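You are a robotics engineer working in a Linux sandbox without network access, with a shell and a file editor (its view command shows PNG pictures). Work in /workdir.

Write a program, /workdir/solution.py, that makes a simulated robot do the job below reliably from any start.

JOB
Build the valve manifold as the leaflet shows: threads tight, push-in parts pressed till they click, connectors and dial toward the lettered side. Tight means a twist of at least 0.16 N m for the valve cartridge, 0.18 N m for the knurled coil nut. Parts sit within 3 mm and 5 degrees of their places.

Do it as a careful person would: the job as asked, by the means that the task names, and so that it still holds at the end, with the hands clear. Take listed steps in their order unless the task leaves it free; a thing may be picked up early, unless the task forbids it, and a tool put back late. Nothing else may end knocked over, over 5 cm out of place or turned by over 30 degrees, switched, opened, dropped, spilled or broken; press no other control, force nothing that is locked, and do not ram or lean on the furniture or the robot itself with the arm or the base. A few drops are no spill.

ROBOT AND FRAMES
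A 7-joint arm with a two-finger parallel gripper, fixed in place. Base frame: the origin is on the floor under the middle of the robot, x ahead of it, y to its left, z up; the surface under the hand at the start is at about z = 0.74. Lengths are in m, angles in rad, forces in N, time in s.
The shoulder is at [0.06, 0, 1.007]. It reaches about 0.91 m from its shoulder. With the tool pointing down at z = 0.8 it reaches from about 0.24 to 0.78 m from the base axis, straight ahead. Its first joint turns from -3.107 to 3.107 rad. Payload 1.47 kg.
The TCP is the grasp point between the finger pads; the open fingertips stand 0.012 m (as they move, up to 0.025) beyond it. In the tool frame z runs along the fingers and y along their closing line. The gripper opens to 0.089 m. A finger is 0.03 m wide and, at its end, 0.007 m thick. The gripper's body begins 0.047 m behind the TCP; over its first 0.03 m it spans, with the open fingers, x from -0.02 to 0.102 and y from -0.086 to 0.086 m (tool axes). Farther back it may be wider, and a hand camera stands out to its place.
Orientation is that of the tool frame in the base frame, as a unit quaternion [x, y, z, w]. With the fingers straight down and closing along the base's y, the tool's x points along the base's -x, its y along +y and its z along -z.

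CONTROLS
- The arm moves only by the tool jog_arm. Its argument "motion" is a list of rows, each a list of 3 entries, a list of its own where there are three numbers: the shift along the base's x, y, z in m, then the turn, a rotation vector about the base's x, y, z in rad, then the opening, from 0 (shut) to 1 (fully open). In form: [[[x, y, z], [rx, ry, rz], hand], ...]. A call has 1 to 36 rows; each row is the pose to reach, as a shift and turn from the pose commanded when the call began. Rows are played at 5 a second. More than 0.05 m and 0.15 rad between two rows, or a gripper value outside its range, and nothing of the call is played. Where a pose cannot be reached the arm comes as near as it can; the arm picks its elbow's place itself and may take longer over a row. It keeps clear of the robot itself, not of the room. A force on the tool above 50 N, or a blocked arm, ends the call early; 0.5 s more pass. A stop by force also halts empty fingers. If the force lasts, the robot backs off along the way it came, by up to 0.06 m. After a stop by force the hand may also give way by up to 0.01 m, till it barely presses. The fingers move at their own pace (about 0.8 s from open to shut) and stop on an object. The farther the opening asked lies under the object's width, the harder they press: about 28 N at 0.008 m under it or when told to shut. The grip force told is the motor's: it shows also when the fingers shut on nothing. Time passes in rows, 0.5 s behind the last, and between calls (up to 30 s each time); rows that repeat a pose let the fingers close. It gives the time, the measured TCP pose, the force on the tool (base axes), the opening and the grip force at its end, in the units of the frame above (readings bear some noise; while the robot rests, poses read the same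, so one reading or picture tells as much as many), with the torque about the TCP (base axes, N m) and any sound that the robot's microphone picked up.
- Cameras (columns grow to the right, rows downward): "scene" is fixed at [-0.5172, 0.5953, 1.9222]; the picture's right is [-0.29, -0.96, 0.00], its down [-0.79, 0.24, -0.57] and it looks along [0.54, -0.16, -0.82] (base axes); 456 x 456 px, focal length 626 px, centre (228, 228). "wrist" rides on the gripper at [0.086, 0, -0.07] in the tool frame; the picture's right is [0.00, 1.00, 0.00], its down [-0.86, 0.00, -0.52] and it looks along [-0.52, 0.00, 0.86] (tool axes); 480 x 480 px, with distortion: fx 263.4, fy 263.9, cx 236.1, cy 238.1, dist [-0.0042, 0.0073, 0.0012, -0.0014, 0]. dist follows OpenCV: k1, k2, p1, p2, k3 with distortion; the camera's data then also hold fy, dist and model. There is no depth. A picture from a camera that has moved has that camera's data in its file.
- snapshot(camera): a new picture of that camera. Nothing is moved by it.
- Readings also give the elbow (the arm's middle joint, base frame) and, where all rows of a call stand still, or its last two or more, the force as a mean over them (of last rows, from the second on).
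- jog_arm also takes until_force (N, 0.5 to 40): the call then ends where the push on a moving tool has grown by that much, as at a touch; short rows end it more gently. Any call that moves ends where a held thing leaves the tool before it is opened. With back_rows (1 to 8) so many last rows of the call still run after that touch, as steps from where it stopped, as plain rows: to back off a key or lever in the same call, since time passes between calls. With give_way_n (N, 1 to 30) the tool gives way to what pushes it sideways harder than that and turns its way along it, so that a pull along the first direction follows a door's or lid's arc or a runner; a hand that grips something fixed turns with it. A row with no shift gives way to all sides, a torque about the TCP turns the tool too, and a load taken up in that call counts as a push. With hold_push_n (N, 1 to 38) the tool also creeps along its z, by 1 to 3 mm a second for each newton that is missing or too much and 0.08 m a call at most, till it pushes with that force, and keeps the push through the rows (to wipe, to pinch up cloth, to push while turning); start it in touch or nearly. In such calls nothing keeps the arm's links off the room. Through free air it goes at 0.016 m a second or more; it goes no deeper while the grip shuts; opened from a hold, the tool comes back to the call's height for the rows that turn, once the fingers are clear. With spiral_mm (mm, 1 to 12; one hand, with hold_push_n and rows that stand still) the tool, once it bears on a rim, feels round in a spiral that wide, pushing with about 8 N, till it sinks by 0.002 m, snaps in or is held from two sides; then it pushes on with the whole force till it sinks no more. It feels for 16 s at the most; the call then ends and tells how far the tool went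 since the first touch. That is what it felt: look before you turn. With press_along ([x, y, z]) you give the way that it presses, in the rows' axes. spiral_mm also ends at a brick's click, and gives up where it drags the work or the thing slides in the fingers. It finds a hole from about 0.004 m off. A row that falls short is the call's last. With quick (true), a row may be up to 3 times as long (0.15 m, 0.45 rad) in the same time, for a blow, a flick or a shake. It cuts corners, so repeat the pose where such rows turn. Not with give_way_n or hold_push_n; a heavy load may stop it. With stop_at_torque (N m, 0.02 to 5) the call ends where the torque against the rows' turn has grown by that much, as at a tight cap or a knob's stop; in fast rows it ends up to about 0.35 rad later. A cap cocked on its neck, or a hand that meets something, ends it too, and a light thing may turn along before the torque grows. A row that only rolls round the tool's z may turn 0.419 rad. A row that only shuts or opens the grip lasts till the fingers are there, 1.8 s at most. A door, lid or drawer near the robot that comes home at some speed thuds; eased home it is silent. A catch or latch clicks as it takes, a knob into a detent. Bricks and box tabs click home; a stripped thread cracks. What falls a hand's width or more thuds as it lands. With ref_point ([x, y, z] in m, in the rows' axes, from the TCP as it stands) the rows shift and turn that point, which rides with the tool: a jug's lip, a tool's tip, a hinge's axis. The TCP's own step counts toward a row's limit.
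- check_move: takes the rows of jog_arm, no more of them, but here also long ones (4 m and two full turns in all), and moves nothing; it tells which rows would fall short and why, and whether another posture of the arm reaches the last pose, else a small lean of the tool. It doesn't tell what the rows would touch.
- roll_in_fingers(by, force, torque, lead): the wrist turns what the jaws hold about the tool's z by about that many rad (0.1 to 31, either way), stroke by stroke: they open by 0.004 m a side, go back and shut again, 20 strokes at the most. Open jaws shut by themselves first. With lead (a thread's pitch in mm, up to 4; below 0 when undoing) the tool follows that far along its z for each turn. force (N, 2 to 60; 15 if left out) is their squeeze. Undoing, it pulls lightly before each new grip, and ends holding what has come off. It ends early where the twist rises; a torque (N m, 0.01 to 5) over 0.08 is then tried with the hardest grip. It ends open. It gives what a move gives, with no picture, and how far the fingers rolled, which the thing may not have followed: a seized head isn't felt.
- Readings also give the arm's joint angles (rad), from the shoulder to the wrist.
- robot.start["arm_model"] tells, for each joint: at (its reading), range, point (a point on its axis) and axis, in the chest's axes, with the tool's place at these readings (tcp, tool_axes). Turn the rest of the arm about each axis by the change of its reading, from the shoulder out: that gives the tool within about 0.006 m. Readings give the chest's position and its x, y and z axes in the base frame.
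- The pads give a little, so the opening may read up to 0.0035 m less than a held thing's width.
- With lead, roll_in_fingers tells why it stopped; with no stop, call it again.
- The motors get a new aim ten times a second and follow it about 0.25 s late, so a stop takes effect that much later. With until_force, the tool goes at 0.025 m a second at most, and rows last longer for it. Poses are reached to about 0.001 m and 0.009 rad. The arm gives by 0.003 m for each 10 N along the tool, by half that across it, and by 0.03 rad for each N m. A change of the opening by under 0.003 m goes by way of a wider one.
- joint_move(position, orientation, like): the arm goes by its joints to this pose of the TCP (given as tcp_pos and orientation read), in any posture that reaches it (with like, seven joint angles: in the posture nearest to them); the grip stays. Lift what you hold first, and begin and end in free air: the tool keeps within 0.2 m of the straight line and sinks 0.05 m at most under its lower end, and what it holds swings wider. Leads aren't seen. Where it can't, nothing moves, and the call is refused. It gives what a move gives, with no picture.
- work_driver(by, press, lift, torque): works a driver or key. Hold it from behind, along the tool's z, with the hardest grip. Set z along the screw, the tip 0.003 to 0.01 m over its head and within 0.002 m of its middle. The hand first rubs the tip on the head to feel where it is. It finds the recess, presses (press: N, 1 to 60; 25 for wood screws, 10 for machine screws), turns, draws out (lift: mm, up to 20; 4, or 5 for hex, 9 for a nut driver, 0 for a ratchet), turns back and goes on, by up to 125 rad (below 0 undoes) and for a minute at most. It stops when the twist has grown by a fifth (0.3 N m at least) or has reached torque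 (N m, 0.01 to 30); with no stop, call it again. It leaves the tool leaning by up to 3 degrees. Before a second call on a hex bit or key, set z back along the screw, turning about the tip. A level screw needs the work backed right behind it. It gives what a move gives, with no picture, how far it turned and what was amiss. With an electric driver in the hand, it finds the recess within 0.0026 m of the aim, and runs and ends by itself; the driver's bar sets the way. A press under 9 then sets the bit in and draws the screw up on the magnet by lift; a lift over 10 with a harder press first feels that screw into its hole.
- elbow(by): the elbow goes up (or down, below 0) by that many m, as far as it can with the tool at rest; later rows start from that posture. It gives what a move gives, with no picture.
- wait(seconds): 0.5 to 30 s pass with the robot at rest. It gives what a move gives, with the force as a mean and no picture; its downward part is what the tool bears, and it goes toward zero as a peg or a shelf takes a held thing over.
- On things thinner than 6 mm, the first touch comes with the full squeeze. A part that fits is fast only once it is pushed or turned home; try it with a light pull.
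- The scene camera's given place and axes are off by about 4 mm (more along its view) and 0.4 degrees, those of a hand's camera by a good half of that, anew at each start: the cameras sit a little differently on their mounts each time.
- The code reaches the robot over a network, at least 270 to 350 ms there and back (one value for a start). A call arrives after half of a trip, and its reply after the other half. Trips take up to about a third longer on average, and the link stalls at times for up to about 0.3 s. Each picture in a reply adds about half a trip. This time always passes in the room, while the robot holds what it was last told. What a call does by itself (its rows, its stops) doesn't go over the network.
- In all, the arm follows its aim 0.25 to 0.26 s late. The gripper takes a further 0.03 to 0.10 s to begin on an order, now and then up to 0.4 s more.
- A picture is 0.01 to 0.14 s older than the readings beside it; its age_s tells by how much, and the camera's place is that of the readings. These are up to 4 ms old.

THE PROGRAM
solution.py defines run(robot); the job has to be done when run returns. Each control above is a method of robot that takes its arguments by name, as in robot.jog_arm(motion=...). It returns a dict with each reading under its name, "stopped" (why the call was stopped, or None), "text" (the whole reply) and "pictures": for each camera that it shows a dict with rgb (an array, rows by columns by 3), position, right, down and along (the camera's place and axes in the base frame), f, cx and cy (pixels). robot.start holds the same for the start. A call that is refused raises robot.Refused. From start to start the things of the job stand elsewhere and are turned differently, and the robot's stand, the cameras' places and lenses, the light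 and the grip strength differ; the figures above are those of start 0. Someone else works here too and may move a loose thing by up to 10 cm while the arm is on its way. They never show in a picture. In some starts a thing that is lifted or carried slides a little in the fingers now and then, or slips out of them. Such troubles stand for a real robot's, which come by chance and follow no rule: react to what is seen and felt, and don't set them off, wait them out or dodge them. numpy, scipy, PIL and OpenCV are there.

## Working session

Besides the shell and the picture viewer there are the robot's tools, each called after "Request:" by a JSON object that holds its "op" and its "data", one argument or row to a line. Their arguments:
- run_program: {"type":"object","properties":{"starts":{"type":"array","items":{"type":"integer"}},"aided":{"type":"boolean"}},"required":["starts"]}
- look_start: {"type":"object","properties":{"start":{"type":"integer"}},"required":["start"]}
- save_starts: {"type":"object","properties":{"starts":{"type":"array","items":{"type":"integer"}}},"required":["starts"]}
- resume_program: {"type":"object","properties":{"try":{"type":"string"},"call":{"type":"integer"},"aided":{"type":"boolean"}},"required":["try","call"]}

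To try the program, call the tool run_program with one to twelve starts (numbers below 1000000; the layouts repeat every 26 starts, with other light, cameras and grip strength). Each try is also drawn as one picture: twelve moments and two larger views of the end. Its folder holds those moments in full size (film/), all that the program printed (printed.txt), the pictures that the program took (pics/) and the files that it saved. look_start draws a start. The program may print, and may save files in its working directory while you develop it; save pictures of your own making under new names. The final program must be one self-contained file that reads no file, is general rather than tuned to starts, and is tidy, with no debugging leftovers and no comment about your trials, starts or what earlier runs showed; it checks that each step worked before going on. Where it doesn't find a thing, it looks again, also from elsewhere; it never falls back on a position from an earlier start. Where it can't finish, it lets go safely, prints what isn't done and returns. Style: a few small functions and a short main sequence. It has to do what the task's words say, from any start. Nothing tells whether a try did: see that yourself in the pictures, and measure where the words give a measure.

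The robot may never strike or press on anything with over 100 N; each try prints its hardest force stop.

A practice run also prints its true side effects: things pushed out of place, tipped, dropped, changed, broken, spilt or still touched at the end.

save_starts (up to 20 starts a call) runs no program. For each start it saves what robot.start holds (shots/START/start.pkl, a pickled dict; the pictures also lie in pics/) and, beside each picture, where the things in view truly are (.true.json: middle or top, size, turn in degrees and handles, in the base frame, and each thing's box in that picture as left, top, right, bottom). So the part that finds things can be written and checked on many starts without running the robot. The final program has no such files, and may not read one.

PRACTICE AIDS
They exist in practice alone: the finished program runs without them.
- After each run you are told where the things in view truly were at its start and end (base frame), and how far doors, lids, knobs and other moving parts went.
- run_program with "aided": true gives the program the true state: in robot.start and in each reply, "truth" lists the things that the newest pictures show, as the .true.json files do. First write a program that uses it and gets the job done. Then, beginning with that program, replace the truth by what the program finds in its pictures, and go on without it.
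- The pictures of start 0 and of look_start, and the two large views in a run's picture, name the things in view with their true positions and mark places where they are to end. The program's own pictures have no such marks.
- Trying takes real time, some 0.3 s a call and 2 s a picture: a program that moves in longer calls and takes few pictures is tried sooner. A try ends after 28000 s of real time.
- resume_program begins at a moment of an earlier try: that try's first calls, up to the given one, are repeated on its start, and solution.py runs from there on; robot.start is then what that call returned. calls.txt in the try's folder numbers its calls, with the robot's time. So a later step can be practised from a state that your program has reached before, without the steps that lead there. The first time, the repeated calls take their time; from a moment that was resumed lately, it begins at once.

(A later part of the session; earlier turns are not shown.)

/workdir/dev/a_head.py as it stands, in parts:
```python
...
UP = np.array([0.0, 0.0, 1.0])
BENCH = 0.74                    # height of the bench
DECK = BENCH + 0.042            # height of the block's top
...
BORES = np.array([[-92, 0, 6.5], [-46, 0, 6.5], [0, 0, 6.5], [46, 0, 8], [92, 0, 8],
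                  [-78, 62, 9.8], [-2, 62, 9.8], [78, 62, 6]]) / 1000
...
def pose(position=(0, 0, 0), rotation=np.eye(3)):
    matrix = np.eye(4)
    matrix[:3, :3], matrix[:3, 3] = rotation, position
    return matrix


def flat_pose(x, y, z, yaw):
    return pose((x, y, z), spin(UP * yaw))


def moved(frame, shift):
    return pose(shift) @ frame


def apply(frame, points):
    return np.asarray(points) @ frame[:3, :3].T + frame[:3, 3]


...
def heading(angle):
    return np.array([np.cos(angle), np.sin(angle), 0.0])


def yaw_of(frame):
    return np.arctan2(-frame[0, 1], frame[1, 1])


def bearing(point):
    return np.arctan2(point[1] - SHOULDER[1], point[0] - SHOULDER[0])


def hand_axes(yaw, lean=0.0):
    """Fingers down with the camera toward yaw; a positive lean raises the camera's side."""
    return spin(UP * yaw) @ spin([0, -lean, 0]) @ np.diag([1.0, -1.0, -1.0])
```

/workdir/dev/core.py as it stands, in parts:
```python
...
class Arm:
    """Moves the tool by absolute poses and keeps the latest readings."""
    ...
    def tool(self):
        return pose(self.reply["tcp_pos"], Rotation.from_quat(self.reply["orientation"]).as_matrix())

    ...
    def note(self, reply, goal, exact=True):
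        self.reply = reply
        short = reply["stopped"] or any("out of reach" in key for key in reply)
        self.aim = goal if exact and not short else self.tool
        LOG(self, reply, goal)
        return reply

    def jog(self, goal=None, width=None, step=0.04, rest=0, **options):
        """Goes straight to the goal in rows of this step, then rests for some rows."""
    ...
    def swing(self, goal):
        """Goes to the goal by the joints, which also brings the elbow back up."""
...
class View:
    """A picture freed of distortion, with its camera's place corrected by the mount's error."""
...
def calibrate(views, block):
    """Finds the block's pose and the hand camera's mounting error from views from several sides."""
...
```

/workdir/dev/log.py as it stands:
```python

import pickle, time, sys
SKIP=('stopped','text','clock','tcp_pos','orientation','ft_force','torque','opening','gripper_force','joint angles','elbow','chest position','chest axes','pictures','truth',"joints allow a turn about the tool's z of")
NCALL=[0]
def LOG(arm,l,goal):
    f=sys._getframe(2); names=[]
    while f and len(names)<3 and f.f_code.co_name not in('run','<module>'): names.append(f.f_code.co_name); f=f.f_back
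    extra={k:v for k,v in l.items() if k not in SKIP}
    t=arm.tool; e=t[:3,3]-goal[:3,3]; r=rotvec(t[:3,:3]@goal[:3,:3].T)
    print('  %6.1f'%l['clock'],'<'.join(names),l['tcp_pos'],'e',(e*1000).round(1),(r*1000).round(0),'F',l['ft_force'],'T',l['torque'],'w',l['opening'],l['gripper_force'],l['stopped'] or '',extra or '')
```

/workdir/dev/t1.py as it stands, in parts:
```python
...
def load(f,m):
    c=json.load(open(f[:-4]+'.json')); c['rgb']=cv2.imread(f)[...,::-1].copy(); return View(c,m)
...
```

View /workdir/tmp/a.png

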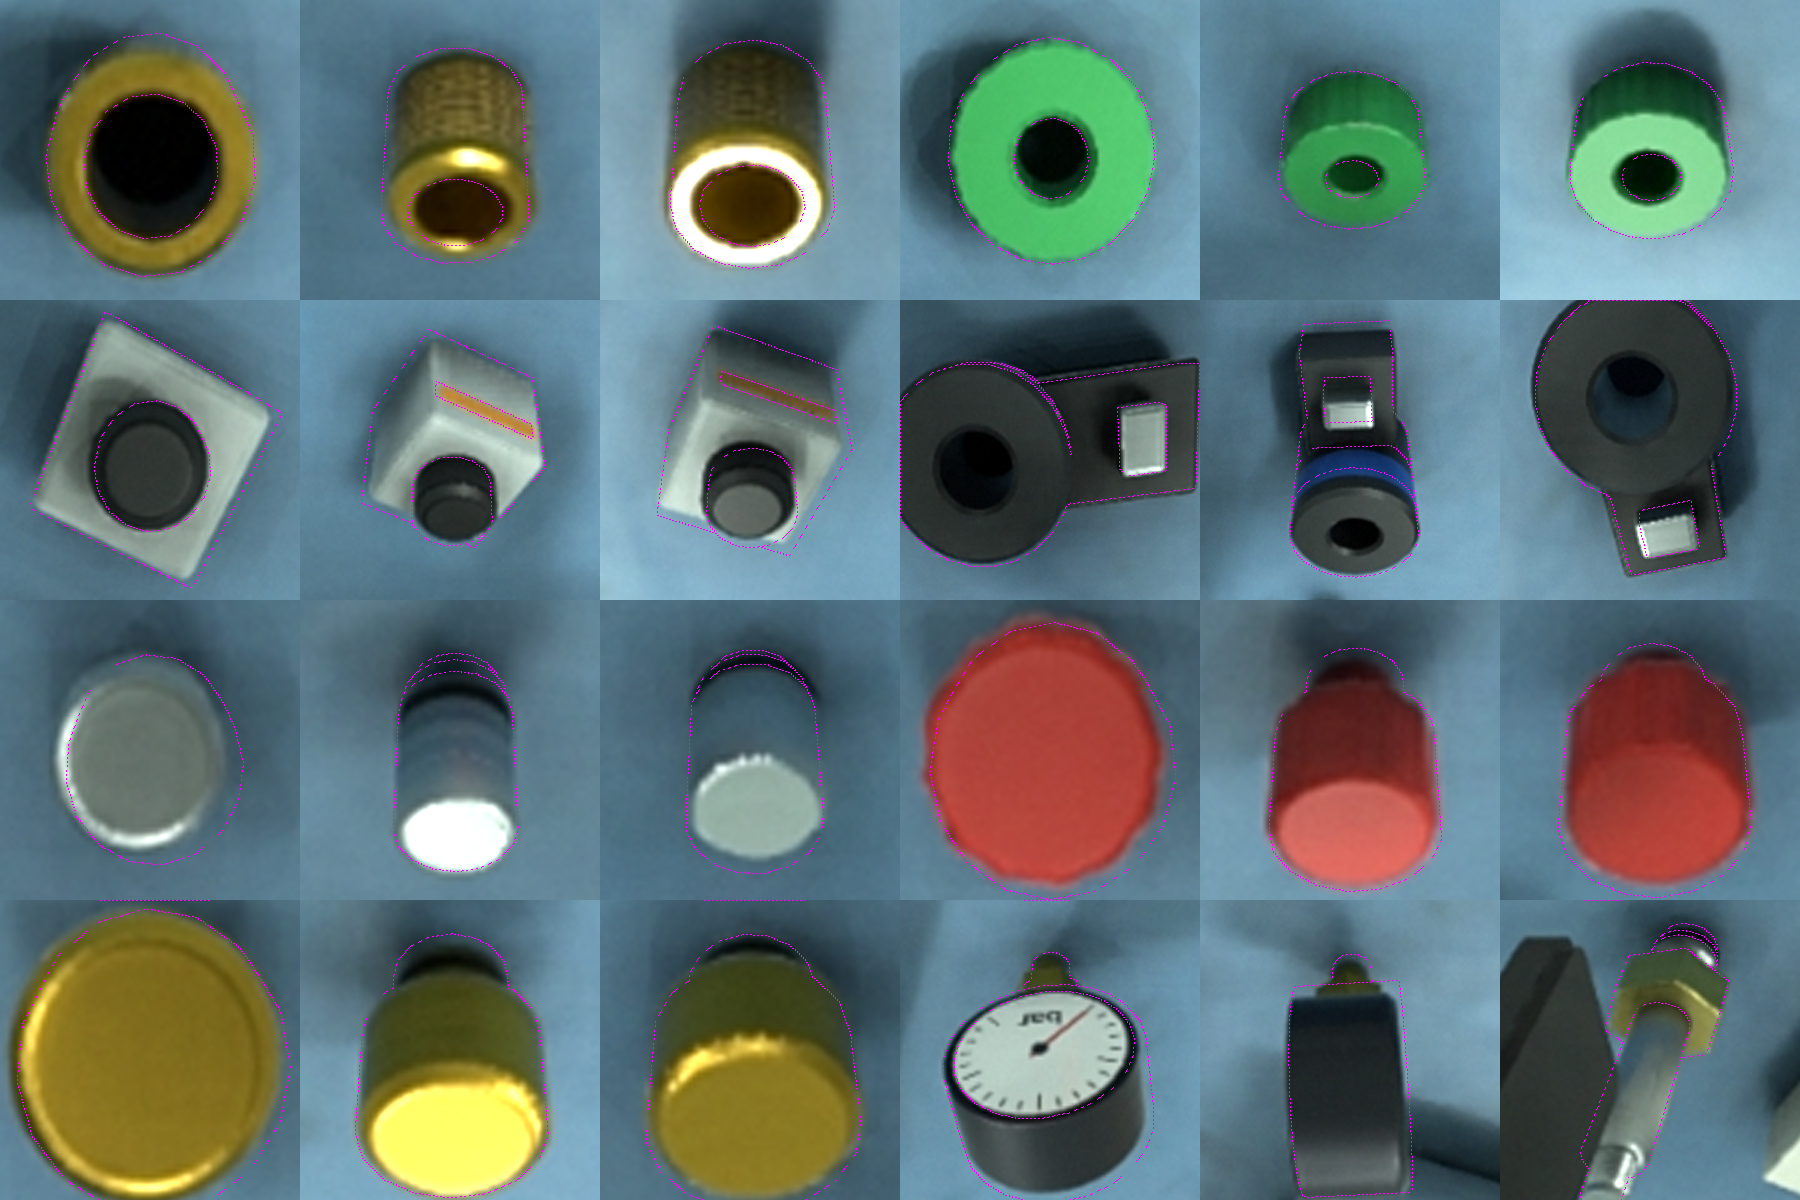

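```bash
cd /workdir; ls -la . dev runs | head -120; cat dev/mk.sh; cat dev/a_head.py dev/a_i_shapes.py
```

```text
.:
total 52
drwxr-xr-x  8 agent agent  4096 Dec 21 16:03 .
drwxr-xr-x 22 root  root   4096 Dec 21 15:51 ..
drwxr-xr-x  2 agent agent  4096 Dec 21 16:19 dev
drwxr-xr-x  2 agent agent  4096 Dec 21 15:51 pics
drwxr-xr-x 19 agent agent  4096 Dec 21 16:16 runs
drwxr-xr-x 42 agent agent  4096 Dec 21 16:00 shots
-rw-r--r--  1 agent agent 17839 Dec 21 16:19 solution.py
drwxr-xr-x  3 agent agent  4096 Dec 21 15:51 start0
drwxr-xr-x  2 agent agent  4096 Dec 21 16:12 tmp

dev:
total 92
drwxr-xr-x 2 agent agent  4096 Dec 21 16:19 .
drwxr-xr-x 8 agent agent  4096 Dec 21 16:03 ..
-rw-r--r-- 1 agent agent  1873 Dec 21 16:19 a_head.py
-rw-r--r-- 1 agent agent  6046 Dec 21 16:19 a_i_shapes.py
-rw-r--r-- 1 agent agent  3748 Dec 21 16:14 b_arm.py
-rw-r--r-- 1 agent agent  4137 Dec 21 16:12 ba.py
-rw-r--r-- 1 agent agent  3324 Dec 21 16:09 base.py
-rw-r--r-- 1 agent agent  5418 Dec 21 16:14 c_view.py
-rw-r--r-- 1 agent agent 17085 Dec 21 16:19 core.py
-rw-r--r-- 1 agent agent  1342 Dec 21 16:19 data.py
-rw-r--r-- 1 agent agent  1214 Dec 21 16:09 e1.py
-rw-r--r-- 1 agent agent  1603 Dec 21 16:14 e2.py
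-rw-r--r-- 1 agent agent   754 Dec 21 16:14 log.py
-rwxr-xr-x 1 agent agent   152 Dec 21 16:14 mk.sh
-rw-r--r-- 1 agent agent  2476 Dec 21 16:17 t1.py
-rw-r--r-- 1 agent agent   849 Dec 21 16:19 t2.py

runs:
total 76
drwxr-xr-x 19 agent agent 4096 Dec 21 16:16 .
drwxr-xr-x  8 agent agent 4096 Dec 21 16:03 ..
drwxr-xr-x  3 agent agent 4096 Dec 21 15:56 002_start1
drwxr-xr-x  4 agent agent 4096 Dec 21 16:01 004_start0
drwxr-xr-x  4 agent agent 4096 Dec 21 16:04 005_start0
drwxr-xr-x  4 agent agent 4096 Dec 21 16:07 006_start0
drwxr-xr-x  4 agent agent 4096 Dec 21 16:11 007_start0
drwxr-xr-x  4 agent agent 4096 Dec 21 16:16 008_start1
drwxr-xr-x  4 agent agent 4096 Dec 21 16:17 008_start11
drwxr-xr-x  4 agent agent 4096 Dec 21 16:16 008_start13
drwxr-xr-x  4 agent agent 4096 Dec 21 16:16 008_start15
drwxr-xr-x  4 agent agent 4096 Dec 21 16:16 008_start17
drwxr-xr-x  4 agent agent 4096 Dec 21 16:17 008_start18
drwxr-xr-x  4 agent agent 4096 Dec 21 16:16 008_start2
drwxr-xr-x  4 agent agent 4096 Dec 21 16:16 008_start21
drwxr-xr-x  4 agent agent 4096 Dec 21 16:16 008_start24
drwxr-xr-x  4 agent agent 4096 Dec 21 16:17 008_start4
drwxr-xr-x  4 agent agent 4096 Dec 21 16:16 008_start7
drwxr-xr-x  4 agent agent 4096 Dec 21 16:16 008_start9
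#!/bin/bash
cd /workdir; cat dev/[a-d]_*.py > dev/core.py; cat dev/[f-z]_*.py >> dev/core.py 2>/dev/null; cat dev/core.py dev/log.py "$@" > solution.py
import itertools

import cv2
import numpy as np
from scipy.optimize import least_squares
from scipy.spatial import ConvexHull
from scipy.spatial.transform import Rotation

UP = np.array([0.0, 0.0, 1.0])
BENCH = 0.74                    # height of the bench
DECK = BENCH + 0.042            # height of the block's top
SHOULDER = np.array([0.06, 0.0, 1.007])
FULL_OPEN = 0.0887
LENS = np.array([0.086, 0.0, -0.07])    # the hand camera in the tool frame

# The block's bores as x, y, radius. Its x runs along the lettered side, its y away from it.
BORES = np.array([[-92, 0, 6.5], [-46, 0, 6.5], [0, 0, 6.5], [46, 0, 8], [92, 0, 8],
                  [-78, 62, 9.8], [-2, 62, 9.8], [78, 62, 6]]) / 1000


class Trouble(Exception):
    """A step did not work out."""


# ---------------------------------------------------------------- geometry

def spin(vector):
    return cv2.Rodrigues(np.asarray(vector, float))[0]


def rotvec(matrix):
    return Rotation.from_matrix(matrix).as_rotvec()


def pose(position=(0, 0, 0), rotation=np.eye(3)):
    matrix = np.eye(4)
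    matrix[:3, :3], matrix[:3, 3] = rotation, position
    return matrix


def flat_pose(x, y, z, yaw):
    return pose((x, y, z), spin(UP * yaw))


def moved(frame, shift):
    return pose(shift) @ frame


def apply(frame, points):
    return np.asarray(points) @ frame[:3, :3].T + frame[:3, 3]


def wrap(angle):
    return (angle + np.pi) % (2 * np.pi) - np.pi


def heading(angle):
    return np.array([np.cos(angle), np.sin(angle), 0.0])


def yaw_of(frame):
    return np.arctan2(-frame[0, 1], frame[1, 1])


def bearing(point):
    return np.arctan2(point[1] - SHOULDER[1], point[0] - SHOULDER[0])


def hand_axes(yaw, lean=0.0):
    """Fingers down with the camera toward yaw; a positive lean raises the camera's side."""
    return spin(UP * yaw) @ spin([0, -lean, 0]) @ np.diag([1.0, -1.0, -1.0])


# ---------------------------------------------------------------- shapes

BLUE, RED, GREEN, BRASS, BLACK, GREY, STEEL, BAND, ORANGE = range(9)    # colours; BLUE is the bench's


def rod(radius, low, high, sides=16):
    """Corners of a rod along z, from measures in mm."""
    turns = np.arange(sides) * 2 * np.pi / sides
    return np.array([[radius * np.cos(t), radius * np.sin(t), z] for z in {low, high} for t in turns]) / 1000


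def box(xs, ys, zs):
    """Points on the edges of a box, from its limits in mm."""
    lines = [np.linspace(a, b, 2 + int(abs(b - a) // 40)) for a, b in (xs, ys, zs)]
    return np.array([p for p in itertools.product(*lines)
                     if sum(v in (line[0], line[-1]) for v, line in zip(p, lines)) >= 2]) / 1000


def dial(radius, back, front):
    """A round of the gauge's case, whose dial looks along x."""
    return rod(radius, back, front, 24)[:, [2, 0, 1]] + [0, 0, 0.044]


def skin(corners, gap=0.003):
    """Points all over the outside of a convex solid."""
    points = []
    for a, b, c in corners[ConvexHull(corners).simplices]:
        count = int(max(np.linalg.norm(b - a), np.linalg.norm(c - a), np.linalg.norm(c - b)) / gap) + 2
        i, j = np.triu_indices(count)
        points.append(a + np.outer(i, b - a) / (count - 1) + np.outer(count - 1 - j, c - a) / (count - 1))
    points = np.vstack(points)
    return points[np.unique(np.round(points / gap * 1.3), axis=0, return_index=True)[1]]


class Shape:
    """Convex solids as (colour, corners, marks...); a mark is a flat patch (colour, corners) on its solid.

    The origin is at the middle of the foot. The rests are the ways in which the thing can lie,
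    as (tilt, turn about its own axis) in degrees.
    """

    def __init__(self, *solids, rests=((0, 0),), gap=0.003):
        self.solids = solids
        self.corners = np.vstack([solid[1] for solid in solids])
        self.middles = np.array([solid[1].mean(0) for solid in solids])
        self.middle = (self.corners.min(0) + self.corners.max(0)) / 2
        self.height = self.corners[:, 2].max()
        self.skin = np.vstack([skin(solid[1], gap) for solid in solids])
        self.rests = [spin([0, np.radians(tilt), 0]) @ spin(UP * np.radians(turn)) for tilt, turn in rests]


ANY_WAY = ((0, 0), (90, 0), (180, 0))
SHAPES = {
    "block": Shape((STEEL, box((-114, 114), (-20, 88), (-42, 0)),
                    *[(BLACK, rod(1000 * r, 0, 0) + [x, y, 0]) for x, y, r in BORES]), gap=0.004),
    "rack": Shape((GREY, box((-145, 145), (-60, 60), (0, 24))), gap=0.004),
    "leaflet": Shape((GREY, np.vstack([box((-212, 212), (-2, 2), (0, 330)) @ spin([np.pi / 6, 0, 0]),
                                       box((-200, 200), (0, 170), (0, 1))])), gap=0.008),
    "strainer": Shape((BRASS, rod(8.3, 0, 18), (BLACK, rod(5.3, 18, 18))), rests=ANY_WAY),
    "poppet": Shape((STEEL, rod(5.5, 0, 2)), (BLACK, rod(6.3, 2, 4.5)), (STEEL, rod(6.8, 4.5, 22)), rests=ANY_WAY),
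    "cartridge": Shape((STEEL, rod(8, 0, 4)), (BLACK, rod(9, 4, 6)), (STEEL, rod(9, 6, 17)),
                       (BRASS, rod(15, 17, 29, 6)), (STEEL, rod(7, 29, 67)), (STEEL, rod(4, 67, 76)),
                       rests=((0, 0), (99, 90))),
    "bung": Shape((BRASS, rod(7, 0, 10)), (BRASS, rod(10.4, 10, 24)), rests=ANY_WAY),
    "stopper": Shape((RED, rod(6, 0, 9)), (RED, rod(9.4, 9, 23)), rests=ANY_WAY),
    "coil": Shape((BLACK, rod(19, 0, 18, 24)), (BAND, rod(19, 18, 31, 24)),
                  (BLACK, rod(18.7, 31, 40, 24)),
                  (BLACK, box((13, 49), (-13, 13), (0, 16))), (STEEL, box((31, 40), (-6.5, 6.5), (16, 25))),
                  rests=((0, 0), (180, 0), (90, 80), (90, -80))),
    "nut": Shape((GREEN, rod(14, 0, 15, 20), (BLACK, rod(5, 15, 15)), (BLACK, rod(5, 0, 0))), rests=((0, 0), (90, 0))),
    "connector": Shape((GREY, box((-13, 13), (-13, 13), (0, 27)),
                        *[(ORANGE, box((x, x), (-11, 11), (16, 20))) for x in (-13, 13)]),
                       (BLACK, rod(7.5, 27, 35)), rests=((0, 0), (90, 0), (90, 90), (180, 0))),
    "gauge": Shape((BRASS, rod(5, 0, 12)), (BRASS, rod(8, 12, 23, 6)),
                   (BLACK, dial(22, -11, 11), (GREY, dial(19.5, 11, 11))),
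                   rests=((0, 0), (90, 180), (90, 0), (67, 90), (67, -90))),
}


class Thing:
    def __init__(self, kind, frame):
        self.kind, self.shape, self.frame = kind, SHAPES[kind], frame

    @property
    def middle(self):
        return apply(self.frame, self.shape.middle)

    @property
    def upright(self):
        return self.frame[2, 2] > 0.98

    def draw(self, canvas, view, corner=(0, 0), zoom=1):
        """Paints the thing's colours as this view sees them on a canvas that shows a cut-out of it."""
        def paint(colour, corners):
            rays = corners @ matrix + offset
            rays = rays[rays[:, 2] > 0.01]
            if len(rays):
                outline = (rays[:, :2] / rays[:, 2:] * (16 * zoom) - shift).astype(np.int32)
                cv2.fillConvexPoly(canvas, cv2.convexHull(outline), colour, shift=4)

        matrix, offset = self.frame[:3, :3].T @ view.matrix, (self.frame[:3, 3] - view.eye) @ view.matrix
        shift = 16 * (zoom * (np.asarray(corner) - 0.5) + 0.5)
        eye = (view.eye - self.frame[:3, 3]) @ self.frame[:3, :3]
        for index in np.argsort(-np.linalg.norm(self.shape.middles - eye, axis=1)):
            colour, corners, *marks = self.shape.solids[index]
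            paint(colour, corners)
            for colour, corners in marks:
                flat = np.ptp(corners, axis=0).argmin()
                if (eye - corners[0])[flat] * (corners[0] - self.shape.middles[index])[flat] > 0:
                    paint(colour, corners)


def resting(kind, rest, x, y, yaw, level=BENCH):
    """The thing lying in this way on a surface, with its middle over x, y."""
    shape, rotation = SHAPES[kind], spin(UP * yaw) @ rest
    middle = rotation @ shape.middle
    return Thing(kind, pose((x - middle[0], y - middle[1], level - (shape.corners @ rotation[2]).min()), rotation))
```

```bash
cd /workdir; cat dev/b_arm.py dev/c_view.py dev/log.py dev/data.py dev/e2.py
```

```text
# ---------------------------------------------------------------- arm

class Arm:
    """Moves the tool by absolute poses and keeps the latest readings."""

    def __init__(self, robot):
        self.robot, self.model = robot, robot.start["arm_model"]
        self.chest = np.array(robot.start["chest position"])
        self.reply, self.width = robot.start, FULL_OPEN
        self.aim = self.tool

    @property
    def tool(self):
        return pose(self.reply["tcp_pos"], Rotation.from_quat(self.reply["orientation"]).as_matrix())

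    def chain(self, angles):
        """The tool's pose and the joints' points and axes at these joint angles."""
        frame, points, axes = pose(self.chest), [], []
        for point, axis, turn in zip(self.model["point"], self.model["axis"], angles - self.model["at"]):
            points.append(apply(frame, point))
            axes.append(frame[:3, :3] @ axis)
            rotation = spin(np.multiply(axis, turn))
            frame = frame @ pose(point - rotation @ point, rotation)
        tool = frame @ pose(self.model["tcp"], np.transpose(self.model["tool_axes"]))
        return tool, np.array(points), np.array(axes)

    def posture(self, goal):
        """Joint angles for this pose with the elbow up, or None if it is not in easy reach."""
        wrist = apply(goal, (0, 0, -0.247))
        toward = bearing(wrist)
        angles = np.array([toward, 0.4, 0, 1.8, 0, 0.9, wrap(toward - yaw_of(goal) + np.pi)])
        free = [0, 1, 3, 4, 5, 6]
        for _ in range(30):
            tool, points, axes = self.chain(angles)
            error = np.r_[goal[:3, 3] - tool[:3, 3], cv2.Rodrigues(goal[:3, :3] @ tool[:3, :3].T)[0].ravel()]
            if np.abs(error).max() < 1e-3:
                low, high = np.transpose(self.model["range"])
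                easy = np.all((angles > low + 0.12) & (angles < high - 0.12)) and 0.42 < angles[3] < 2.95
                return angles if easy else None
            jacobian = np.vstack([np.cross(axes, tool[:3, 3] - points).T, axes.T])[:, free]
            step = np.linalg.solve(jacobian.T @ jacobian + 1e-4 * np.eye(6), jacobian.T @ error)
            angles[free] += step * min(1, 0.4 / np.abs(step).max())
        return None

    def note(self, reply, goal, exact=True):
        self.reply = reply
        short = reply["stopped"] or any("out of reach" in key for key in reply)
        self.aim = goal if exact and not short else self.tool
        LOG(self, reply, goal)
        return reply

    def jog(self, goal=None, width=None, step=0.04, rest=0, **options):
        """Goes straight to the goal in rows of this step, then rests for some rows."""
        goal = self.aim if goal is None else goal
        self.width = self.width if width is None else min(width, FULL_OPEN)
        shift, turn = goal[:3, 3] - self.aim[:3, 3], rotvec(goal[:3, :3] @ self.aim[:3, :3].T)
        count = int(np.clip(np.ceil(max(np.linalg.norm(shift) / step, np.linalg.norm(turn) / 0.13)), 1, 36 - rest))
        shares = np.minimum(np.arange(1, count + rest + 1) / count, 1)
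        rows = [[(shift * s).tolist(), (turn * s).tolist(), self.width / FULL_OPEN] for s in shares]
        return self.note(self.robot.jog_arm(motion=rows, **options), goal, "hold_push_n" not in options)

    def swing(self, goal):
        """Goes to the goal by the joints, which also brings the elbow back up."""
        angles = self.posture(goal)
        if angles is None:
            raise Trouble("a place is out of reach")
        quaternion = Rotation.from_matrix(goal[:3, :3]).as_quat()
        return self.note(self.robot.joint_move(position=goal[:3, 3].tolist(), orientation=quaternion.tolist(),
                                               like=angles.tolist()), goal)


# ---------------------------------------------------------------- pictures

class View:
    """A picture freed of distortion, with its camera's place corrected by the mount's error."""

    def __init__(self, picture, mount=np.zeros(6)):
        self.lens = np.array([[picture["f"], 0, picture["cx"]],
                              [0, picture.get("fy", picture["f"]), picture["cy"]], [0, 0, 1]])
        height, width = picture["rgb"].shape[:2]
        maps = cv2.initUndistortRectifyMap(self.lens, np.array(picture.get("dist", np.zeros(5))), None,
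                                           self.lens, (width, height), cv2.CV_32F)
        self.rgb = cv2.remap(picture["rgb"], *maps, cv2.INTER_CUBIC, borderMode=cv2.BORDER_REPLICATE).astype(np.float32)
        axes = np.transpose([picture["right"], picture["down"], picture["along"]])
        self.told = pose(picture["position"], Rotation.from_matrix(axes).as_matrix())
        self.remount(mount)

    def remount(self, mount):
        self.frame = self.told @ pose(mount[:3], spin(mount[3:]))
        self.eye = self.frame[:3, 3]
        self.matrix = self.frame[:3, :3] @ self.lens.T

    def pixels(self, points):
        rays = (points - self.eye) @ self.matrix
        return rays[..., :2] / np.maximum(rays[..., 2:], 1e-3)

    def on_plane(self, pixels, height):
        pixels = np.asarray(pixels, float)
        rays = np.concatenate([pixels, np.ones_like(pixels[..., :1])], -1) @ np.linalg.inv(self.matrix)
        return self.eye + rays * (height - self.eye[2]) / rays[..., 2:]

    def sample(self, image, points):
        """The image's values at a two-dimensional array of points in space."""
        pixels = self.pixels(points).astype(np.float32)
        return cv2.remap(image, pixels[..., 0], pixels[..., 1], cv2.INTER_LINEAR)


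def grid(frame, xs, ys):
    x, y = np.meshgrid(xs, ys)
    return apply(frame, np.dstack([x, y, 0 * x]))


# ---------------------------------------------------------------- the block

def dark_spots(view):
    """Middles of the round dark spots of about a bore's size at the height of the block's top."""
    span = np.arange(-0.4, 0.4, 0.001)
    points = grid(pose(view.on_plane((240, 160), DECK)), span, span)
    grey = view.sample(view.rgb[..., 1], points)
    around = cv2.morphologyEx(grey, cv2.MORPH_CLOSE, np.ones((25, 25), np.uint8))
    _, _, stats, middles = cv2.connectedComponentsWithStats((grey < 0.75 * around).astype(np.uint8))
    return np.array([points[round(v), round(u), :2] for (_, _, w, h, area), (u, v) in zip(stats, middles)
                     if 8 <= min(w, h) and max(w, h) <= min(25, 1.4 * min(w, h)) and area > 0.5 * w * h])


def match_bores(spots):
    """The block's pose if its pattern of bores is among these spots."""
    best, found = 5.5, None
    spots, bores = spots.reshape(-1, 2) @ [1, 1j], BORES[:, :2] @ [1, 1j]
    for a, b in itertools.permutations(spots, 2):
        for i, j in ((0, 4), (5, 7), (1, 3)):
            turn = (b - a) / (bores[j] - bores[i])
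            if abs(abs(turn) - 1) < 0.04:
                origin = a - turn * bores[i]
                misses = np.abs((origin + turn * bores)[:, None] - spots).min(1)
                score = np.clip(1.5 - misses / 0.004, 0, 1).sum()
                if score > best:
                    best, found = score, flat_pose(origin.real, origin.imag, DECK, np.angle(turn))
    return found


def bore_rims(view, block, bores, reach):
    """For each bore in sight, the pixels at which the picture turns from dark to light around it."""
    turns = np.linspace(0, 2 * np.pi, 36, endpoint=False)
    spokes = np.c_[np.cos(turns), np.sin(turns), 0 * turns]
    rims = []
    for index in bores:
        x, y, radius = BORES[index]
        radii = radius + np.linspace(-reach, reach, 41)
        points = apply(block, [x, y, 0] + spokes[:, None] * radii[:, None])
        pixels = view.pixels(points)
        if pixels.min() > 2 and pixels[..., 0].max() < 477 and pixels[..., 1].max() < 275:
            rise = np.gradient(cv2.GaussianBlur(view.sample(view.rgb[..., 1], points), (9, 1), 2), axis=1)
            rims.append((view, index, pixels[np.arange(len(turns)), rise.argmax(1)]))
    return rims


def rim_misses(rims, block):
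    """How far, in mm, the rims' pixels lie from the bores of a block at this pose."""
    return 1000 * np.concatenate([
        np.linalg.norm(view.on_plane(pixels, DECK) - apply(block, [*BORES[index, :2], 0]), axis=1) - BORES[index, 2]
        for view, index, pixels in rims])


def calibrate(views, block):
    """Finds the block's pose and the hand camera's mounting error from views from several sides."""
    def misses(values):
        for view in views:
            view.remount(values[3:])
        return np.r_[rim_misses(rims, flat_pose(*values[:2], DECK, values[2])), values[3:] * 100]

    values = np.r_[block[:2, 3], yaw_of(block), np.zeros(6)]
    seen = [match_bores(dark_spots(view)) for view in views]
    rims = [rim for view, at in zip(views, seen) if at is not None for rim in bore_rims(view, at, range(8), 0.003)]
    for _ in range(2):
        values = least_squares(misses, values, loss="soft_l1", f_scale=0.2, x_scale=1e-3).x
        error = np.median(np.abs(misses(values)))
        block = flat_pose(*values[:2], DECK, values[2])
        rims = [rim for view in views for rim in bore_rims(view, block, range(8), 0.0015)]
    return block, values[3:], error


import pickle, time, sys
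SKIP=('stopped','text','clock','tcp_pos','orientation','ft_force','torque','opening','gripper_force','joint angles','elbow','chest position','chest axes','pictures','truth',"joints allow a turn about the tool's z of")
NCALL=[0]
def LOG(arm,l,goal):
    f=sys._getframe(2); names=[]
    while f and len(names)<3 and f.f_code.co_name not in('run','<module>'): names.append(f.f_code.co_name); f=f.f_back
    extra={k:v for k,v in l.items() if k not in SKIP}
    t=arm.tool; e=t[:3,3]-goal[:3,3]; r=rotvec(t[:3,:3]@goal[:3,:3].T)
    print('  %6.1f'%l['clock'],'<'.join(names),l['tcp_pos'],'e',(e*1000).round(1),(r*1000).round(0),'F',l['ft_force'],'T',l['torque'],'w',l['opening'],l['gripper_force'],l['stopped'] or '',extra or '')
import glob,json,pickle,os
KIND={'strainer':'strainer','coil':'coil','poppet':'poppet','cartridge':'cartridge','nut':'nut','connector':'connector','bung':'bung','stopper':'stopper','gauge':'gauge'}
def true_thing(t):
    k=KIND.get(t['name'].split()[-1])
    if k is None or t['tilt']>3: return None
    off=-90 if k in('coil','connector','gauge') else 0
    return resting(k,np.eye(3),*t['centre'][:2],np.radians(t['yaw']+off))
def load_set(f):
    d=pickle.load(open(f,'rb'))
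    cal=[View(r['pictures']['wrist']) for t,r,_ in d['views'] if t=='cal']
    block,mount,e=calibrate(cal,match_bores(dark_spots(cal[1])))
    return d,block,mount
def overlay(v,th,size=50,zoom=5):
    c=np.round(v.pixels(th.middle)).astype(int)-size//2
    M=np.array([[zoom,0,-zoom*(c[0]-.5)-.5],[0,zoom,-zoom*(c[1]-.5)-.5]],float)
    im=np.clip(cv2.warpAffine(v.rgb,M,(size*zoom,size*zoom),flags=cv2.INTER_CUBIC)*1.5,0,255).astype(np.uint8)
    cv=np.zeros(im.shape[:2],np.uint8); th.draw(cv,v,c,zoom)
    e=(cv!=np.roll(cv,1,0))|(cv!=np.roll(cv,1,1)); e&=(np.add.outer(np.arange(size*zoom),np.arange(size*zoom))%4<2)
    im[e]=(255,0,255); return im
def tile(ims,n):
    h=max(i.shape[0] for i in ims); ims=[cv2.resize(i,(h,h)) for i in ims]; ims+=[ims[0]*0]*(-len(ims)%n)
    return np.vstack([np.hstack(ims[i:i+n]) for i in range(0,len(ims),n)])[...,::-1]
def run(robot):
    arm=Arm(robot); out=dict(start=robot.start,views=[])
    def snap(tag):
        r=robot.snapshot(camera='wrist'); out['views'].append((tag,r,arm.reply)); return View(r['pictures']['wrist'])
    P=np.array([t['centre'] for t in robot.start['truth']]); b=[bearing(p) for p in P]; mid=(min(b)+max(b))/2
    at=SHOULDER*[1,1,0]+.52*heading(mid)+UP*1.03
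    arm.swing(pose(at,hand_axes(mid))); v=snap('first')
    block=match_bores(dark_spots(v)); print(block)
    by=yaw_of(block); c=apply(block,[0,.031,0]); views=[]
    for d in (-1.57,0.0,1.57):
        yaw=by+np.pi/2+d if d else by+np.pi/2
        arm.swing(pose(c-(.045 if d==0 else 0.0)*heading(yaw)+UP*.15,hand_axes(yaw))); views.append(snap('cal'))
    block,mount,e=calibrate(views,block); print('CAL',block[:2,3],np.degrees(yaw_of(block)),(mount*1000).round(1),e)
    out['block']=block; out['mount']=mount
    for x in (-.45,-.28,-.11,.06,.23,.4):
        yaw=by+np.pi
        g=pose(apply(block,[x,.02,0])+UP*.24,hand_axes(yaw))
        while arm.posture(g) is None: g=moved(g,-.02*heading(bearing(g[:3,3])))
        arm.swing(g); snap('survey')
    rng=np.random.default_rng(int(P[0,0]*1000))
    for i in rng.permutation(len(P))[:4]:
        p=P[i]; yaw=bearing(p)+rng.uniform(-2,2)
        g=pose([*(p-rng.uniform(0,.07)*heading(yaw))[:2],.85],hand_axes(yaw))
        if arm.posture(g) is None or np.hypot(*(p-SHOULDER)[:2])>.62: continue
        arm.jog(pose([*arm.aim[:2,3],max(arm.aim[2,3],.92)],arm.aim[:3,:3])); arm.swing(moved(g,UP*.07)); arm.jog(g,rest=1); snap('close')
    pickle.dump(out,open('data.pkl','wb'))
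```

View /workdir/start0/pics/000_scene.png

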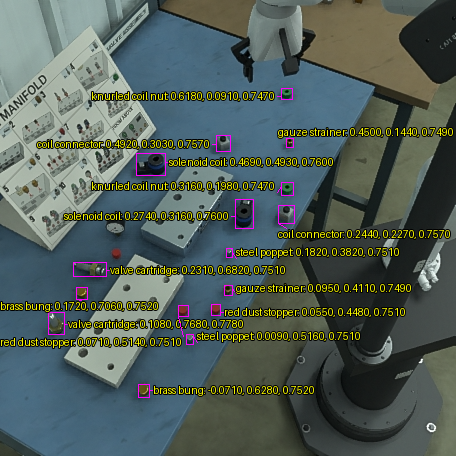

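```bash
cd /workdir; python -c "
import pickle,json
for s in (3,4,7):
    t=json.load(open(f'shots/{s}/pics/000_scene.true.json')) if 0 else None
"; ls shots/4 shots/4/pics; python - <<'E'
import pickle
d=pickle.load(open('/workdir/runs/008_start4/data.pkl','rb'))
for t in d['start']['truth']: print({k:v for k,v in t.items() if k!='box'})
print(d['block'])
print(d['start']['arm_model'])
E
```

```text
shots/4:
pics
start.pkl

shots/4/pics:
000_scene.json
000_scene.png
000_scene.true.json
000_wrist.json
000_wrist.png
000_wrist.true.json
{'name': 'gauze strainer', 'centre': [0.677, -0.112, 0.749], 'size': [0.017, 0.017, 0.018], 'yaw': 3.0, 'tilt': 0, 'foot_top_z': [0.74, 0.758]}
{'name': 'solenoid coil', 'centre': [0.666, -0.203, 0.76], 'size': [0.038, 0.068, 0.04], 'yaw': 92.0, 'tilt': 0, 'foot_top_z': [0.74, 0.78]}
{'name': 'gauze strainer', 'centre': [0.483, -0.294, 0.749], 'size': [0.017, 0.017, 0.018], 'yaw': -9.0, 'tilt': 0, 'foot_top_z': [0.74, 0.758]}
{'name': 'solenoid coil', 'centre': [0.352, -0.301, 0.76], 'size': [0.038, 0.068, 0.04], 'yaw': -73.0, 'tilt': 0, 'foot_top_z': [0.74, 0.78]}
{'name': 'steel poppet', 'centre': [0.375, -0.021, 0.751], 'size': [0.014, 0.014, 0.022], 'yaw': -57.0, 'tilt': 0, 'foot_top_z': [0.74, 0.762]}
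{'name': 'steel poppet', 'centre': [0.339, -0.004, 0.751], 'size': [0.014, 0.014, 0.022], 'yaw': 47.0, 'tilt': 0, 'foot_top_z': [0.74, 0.762]}
{'name': 'valve cartridge', 'centre': [0.591, 0.471, 0.778], 'size': [0.03, 0.026, 0.076], 'yaw': -19.0, 'tilt': 0, 'foot_top_z': [0.74, 0.816]}
{'name': 'knurled coil nut', 'centre': [0.299, -0.12, 0.747], 'size': [0.028, 0.028, 0.015], 'yaw': -99.0, 'tilt': 0, 'foot_top_z': [0.74, 0.755]}
{'name': 'coil connector', 'centre': [0.631, -0.064, 0.757], 'size': [0.026, 0.026, 0.035], 'yaw': 17.0, 'tilt': 0, 'foot_top_z': [0.74, 0.775]}
{'name': 'valve cartridge', 'centre': [0.574, 0.096, 0.778], 'size': [0.03, 0.026, 0.076], 'yaw': -173.0, 'tilt': 0, 'foot_top_z': [0.74, 0.816]}
{'name': 'knurled coil nut', 'centre': [0.553, -0.227, 0.747], 'size': [0.028, 0.028, 0.015], 'yaw': 21.0, 'tilt': 0, 'foot_top_z': [0.74, 0.755]}
{'name': 'coil connector', 'centre': [0.515, -0.338, 0.757], 'size': [0.026, 0.026, 0.035], 'yaw': 144.0, 'tilt': 0, 'foot_top_z': [0.74, 0.775]}
{'name': 'brass bung', 'centre': [0.371, 0.196, 0.752], 'size': [0.021, 0.021, 0.024], 'yaw': -39.0, 'tilt': 0, 'foot_top_z': [0.74, 0.764]}
{'name': 'brass bung', 'centre': [0.58, -0.04, 0.752], 'size': [0.021, 0.021, 0.024], 'yaw': -131.0, 'tilt': 0, 'foot_top_z': [0.74, 0.764]}
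{'name': 'red dust stopper', 'centre': [0.588, 0.286, 0.751], 'size': [0.019, 0.019, 0.023], 'yaw': -22.0, 'tilt': 0, 'foot_top_z': [0.74, 0.763]}
{'name': 'red dust stopper', 'centre': [0.298, 0.288, 0.751], 'size': [0.019, 0.019, 0.023], 'yaw': 147.0, 'tilt': 0, 'foot_top_z': [0.74, 0.763]}
[[ 2.79091720e-05  1.00000000e+00  0.00000000e+00  4.51486452e-01]
 [-1.00000000e+00  2.79091720e-05  0.00000000e+00  2.98032876e-02]
 [ 0.00000000e+00  0.00000000e+00  1.00000000e+00  7.80000000e-01]
 [ 0.00000000e+00  0.00000000e+00  0.00000000e+00  1.00000000e+00]]
{'at': [1.36555, -0.83601, -0.89972, 2.15164, -0.62012, 1.5886, -2.49041], 'range': [[-3.05433, 3.05433], [-2.02458, 2.05949], [-3.05433, 3.05433], [-0.05236, 3.15905], [-3.05433, 3.05433], [-1.65806, 3.10669], [-3.05433, 3.05433]], 'point': [[0.06, 0.0, 0.0], [0.06, 0.0, 0.0], [0.0157, -0.2128, 0.1965], [0.0604, -0.1998, 0.2207], [0.3591, -0.0286, 0.2899], [0.3591, -0.0286, 0.2899], [0.4195, 0.0175, 0.1929]], 'axis': [[0.0, 0.0, 1.0], [-0.979, 0.2039, 0.0], [-0.1513, -0.7263, 0.6705], [-0.5018, 0.6408, 0.581], [0.795, 0.6063, 0.0179], [-0.6064, 0.7952, 0.0], [0.0, 0.0, -1.0]], 'slides': [False, False, False, False, False, False, False], 'tcp': [0.4195, 0.0175, 0.0431], 'tool_axes': [[-1.0, -0.0004, 0.0], [-0.0004, 1.0, 0.0], [0.0, 0.0, -1.0]]}
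```

```bash
cd /workdir; cat > dev/e3.py <<'E'
def reach(w): return 0.012-0.042+np.sqrt(0.055**2-(max(w,.018)/2-0.009)**2)
NAME={}
def truth(robot,kind,block):
    r=robot.snapshot(camera='scene')
    return [t for t in r['truth'] if t['name'].endswith(kind)]
def exact(arm,goal):
    arm.jog(goal,step=.02,rest=2)
    for _ in range(3):
        e=goal[:3,3]-arm.tool[:3,3]
        if np.hypot(*e[:2])<.0004: break
        arm.jog(moved(arm.aim,e*[1,1,0]),rest=1)
def pick(arm,p,yaw,w,tip):
    g=pose([p[0],p[1],BENCH+tip+reach(w)],hand_axes(yaw))
    arm.jog(pose([*arm.aim[:2,3],.95],arm.aim[:3,:3]),width=w+.016)
    arm.swing(pose([p[0],p[1],.93],hand_axes(yaw)))
    arm.jog(moved(g,UP*.02)); exact(arm,g)
    arm.jog(width=0)
    t=arm.tool
    arm.jog(pose([*arm.aim[:2,3],.95],arm.aim[:3,:3]))
    d=(np.array([p[0],p[1],BENCH])-t[:3,3])@t[:3,:3]; d[1]=0
    return d
def over(arm,d,point,yaw):
    R=hand_axes(yaw); g=pose(point-R@d,R)
    arm.swing(pose([*g[:2,3],.95],R)); arm.jog(moved(g,UP*.015)); exact(arm,g); return g
def run(robot):
    arm=Arm(robot)
    def snap(): return View(robot.snapshot(camera='wrist')['pictures']['wrist'])
    block=flat_pose(.4515,.0298,DECK,-np.pi/2)
    by=yaw_of(block); c=apply(block,[0,.031,0]); views=[]
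    for d in (-1.57,0.0,1.57):
        yaw=by+np.pi/2+d
        arm.swing(pose(c-(.045 if d==0 else 0.0)*heading(yaw)+UP*.15,hand_axes(yaw))); views.append(snap())
    block,mount,e=calibrate(views,block); print('CAL',block[:2,3],np.degrees(yaw_of(block)),(mount*1000).round(1),e)
    bore=lambda i: apply(block,[*BORES[i,:2],0])
    Y=by+np.pi/2
    for i,p in ((5,(.677,-.112)),(6,(.483,-.294))):
        print('STRAINER'); d=pick(arm,p,bearing(p),.0166,.009)
        g=over(arm,d,bore(i)+UP*.003,Y); snap()
        arm.jog(moved(g,-UP*.011),until_force=4,step=.003)
        arm.jog(width=.028); arm.jog(moved(arm.aim,UP*.06)); snap()
    for i,p,yw in ((5,(.591,.471),-19),(6,(.574,.096),-173+180)):
        print('CART'); d=pick(arm,p,np.radians(yw),.026,.019)
        g=over(arm,d,bore(i)+UP*.003,Y); snap()
        arm.jog(moved(g,-UP*.021),until_force=4,step=.003)
        arm.jog(rest=3)
        for k in range(3):
            r=robot.roll_in_fingers(by=12,lead=1.5,torque=.25); arm.note(r,arm.aim,False); print(r['text'][-400:])
            arm.width=r['opening']
        arm.jog(width=.04); arm.jog(moved(arm.aim,UP*.08)); snap()
E
dev/mk.sh dev/e3.py
```

```text
(no output)
```

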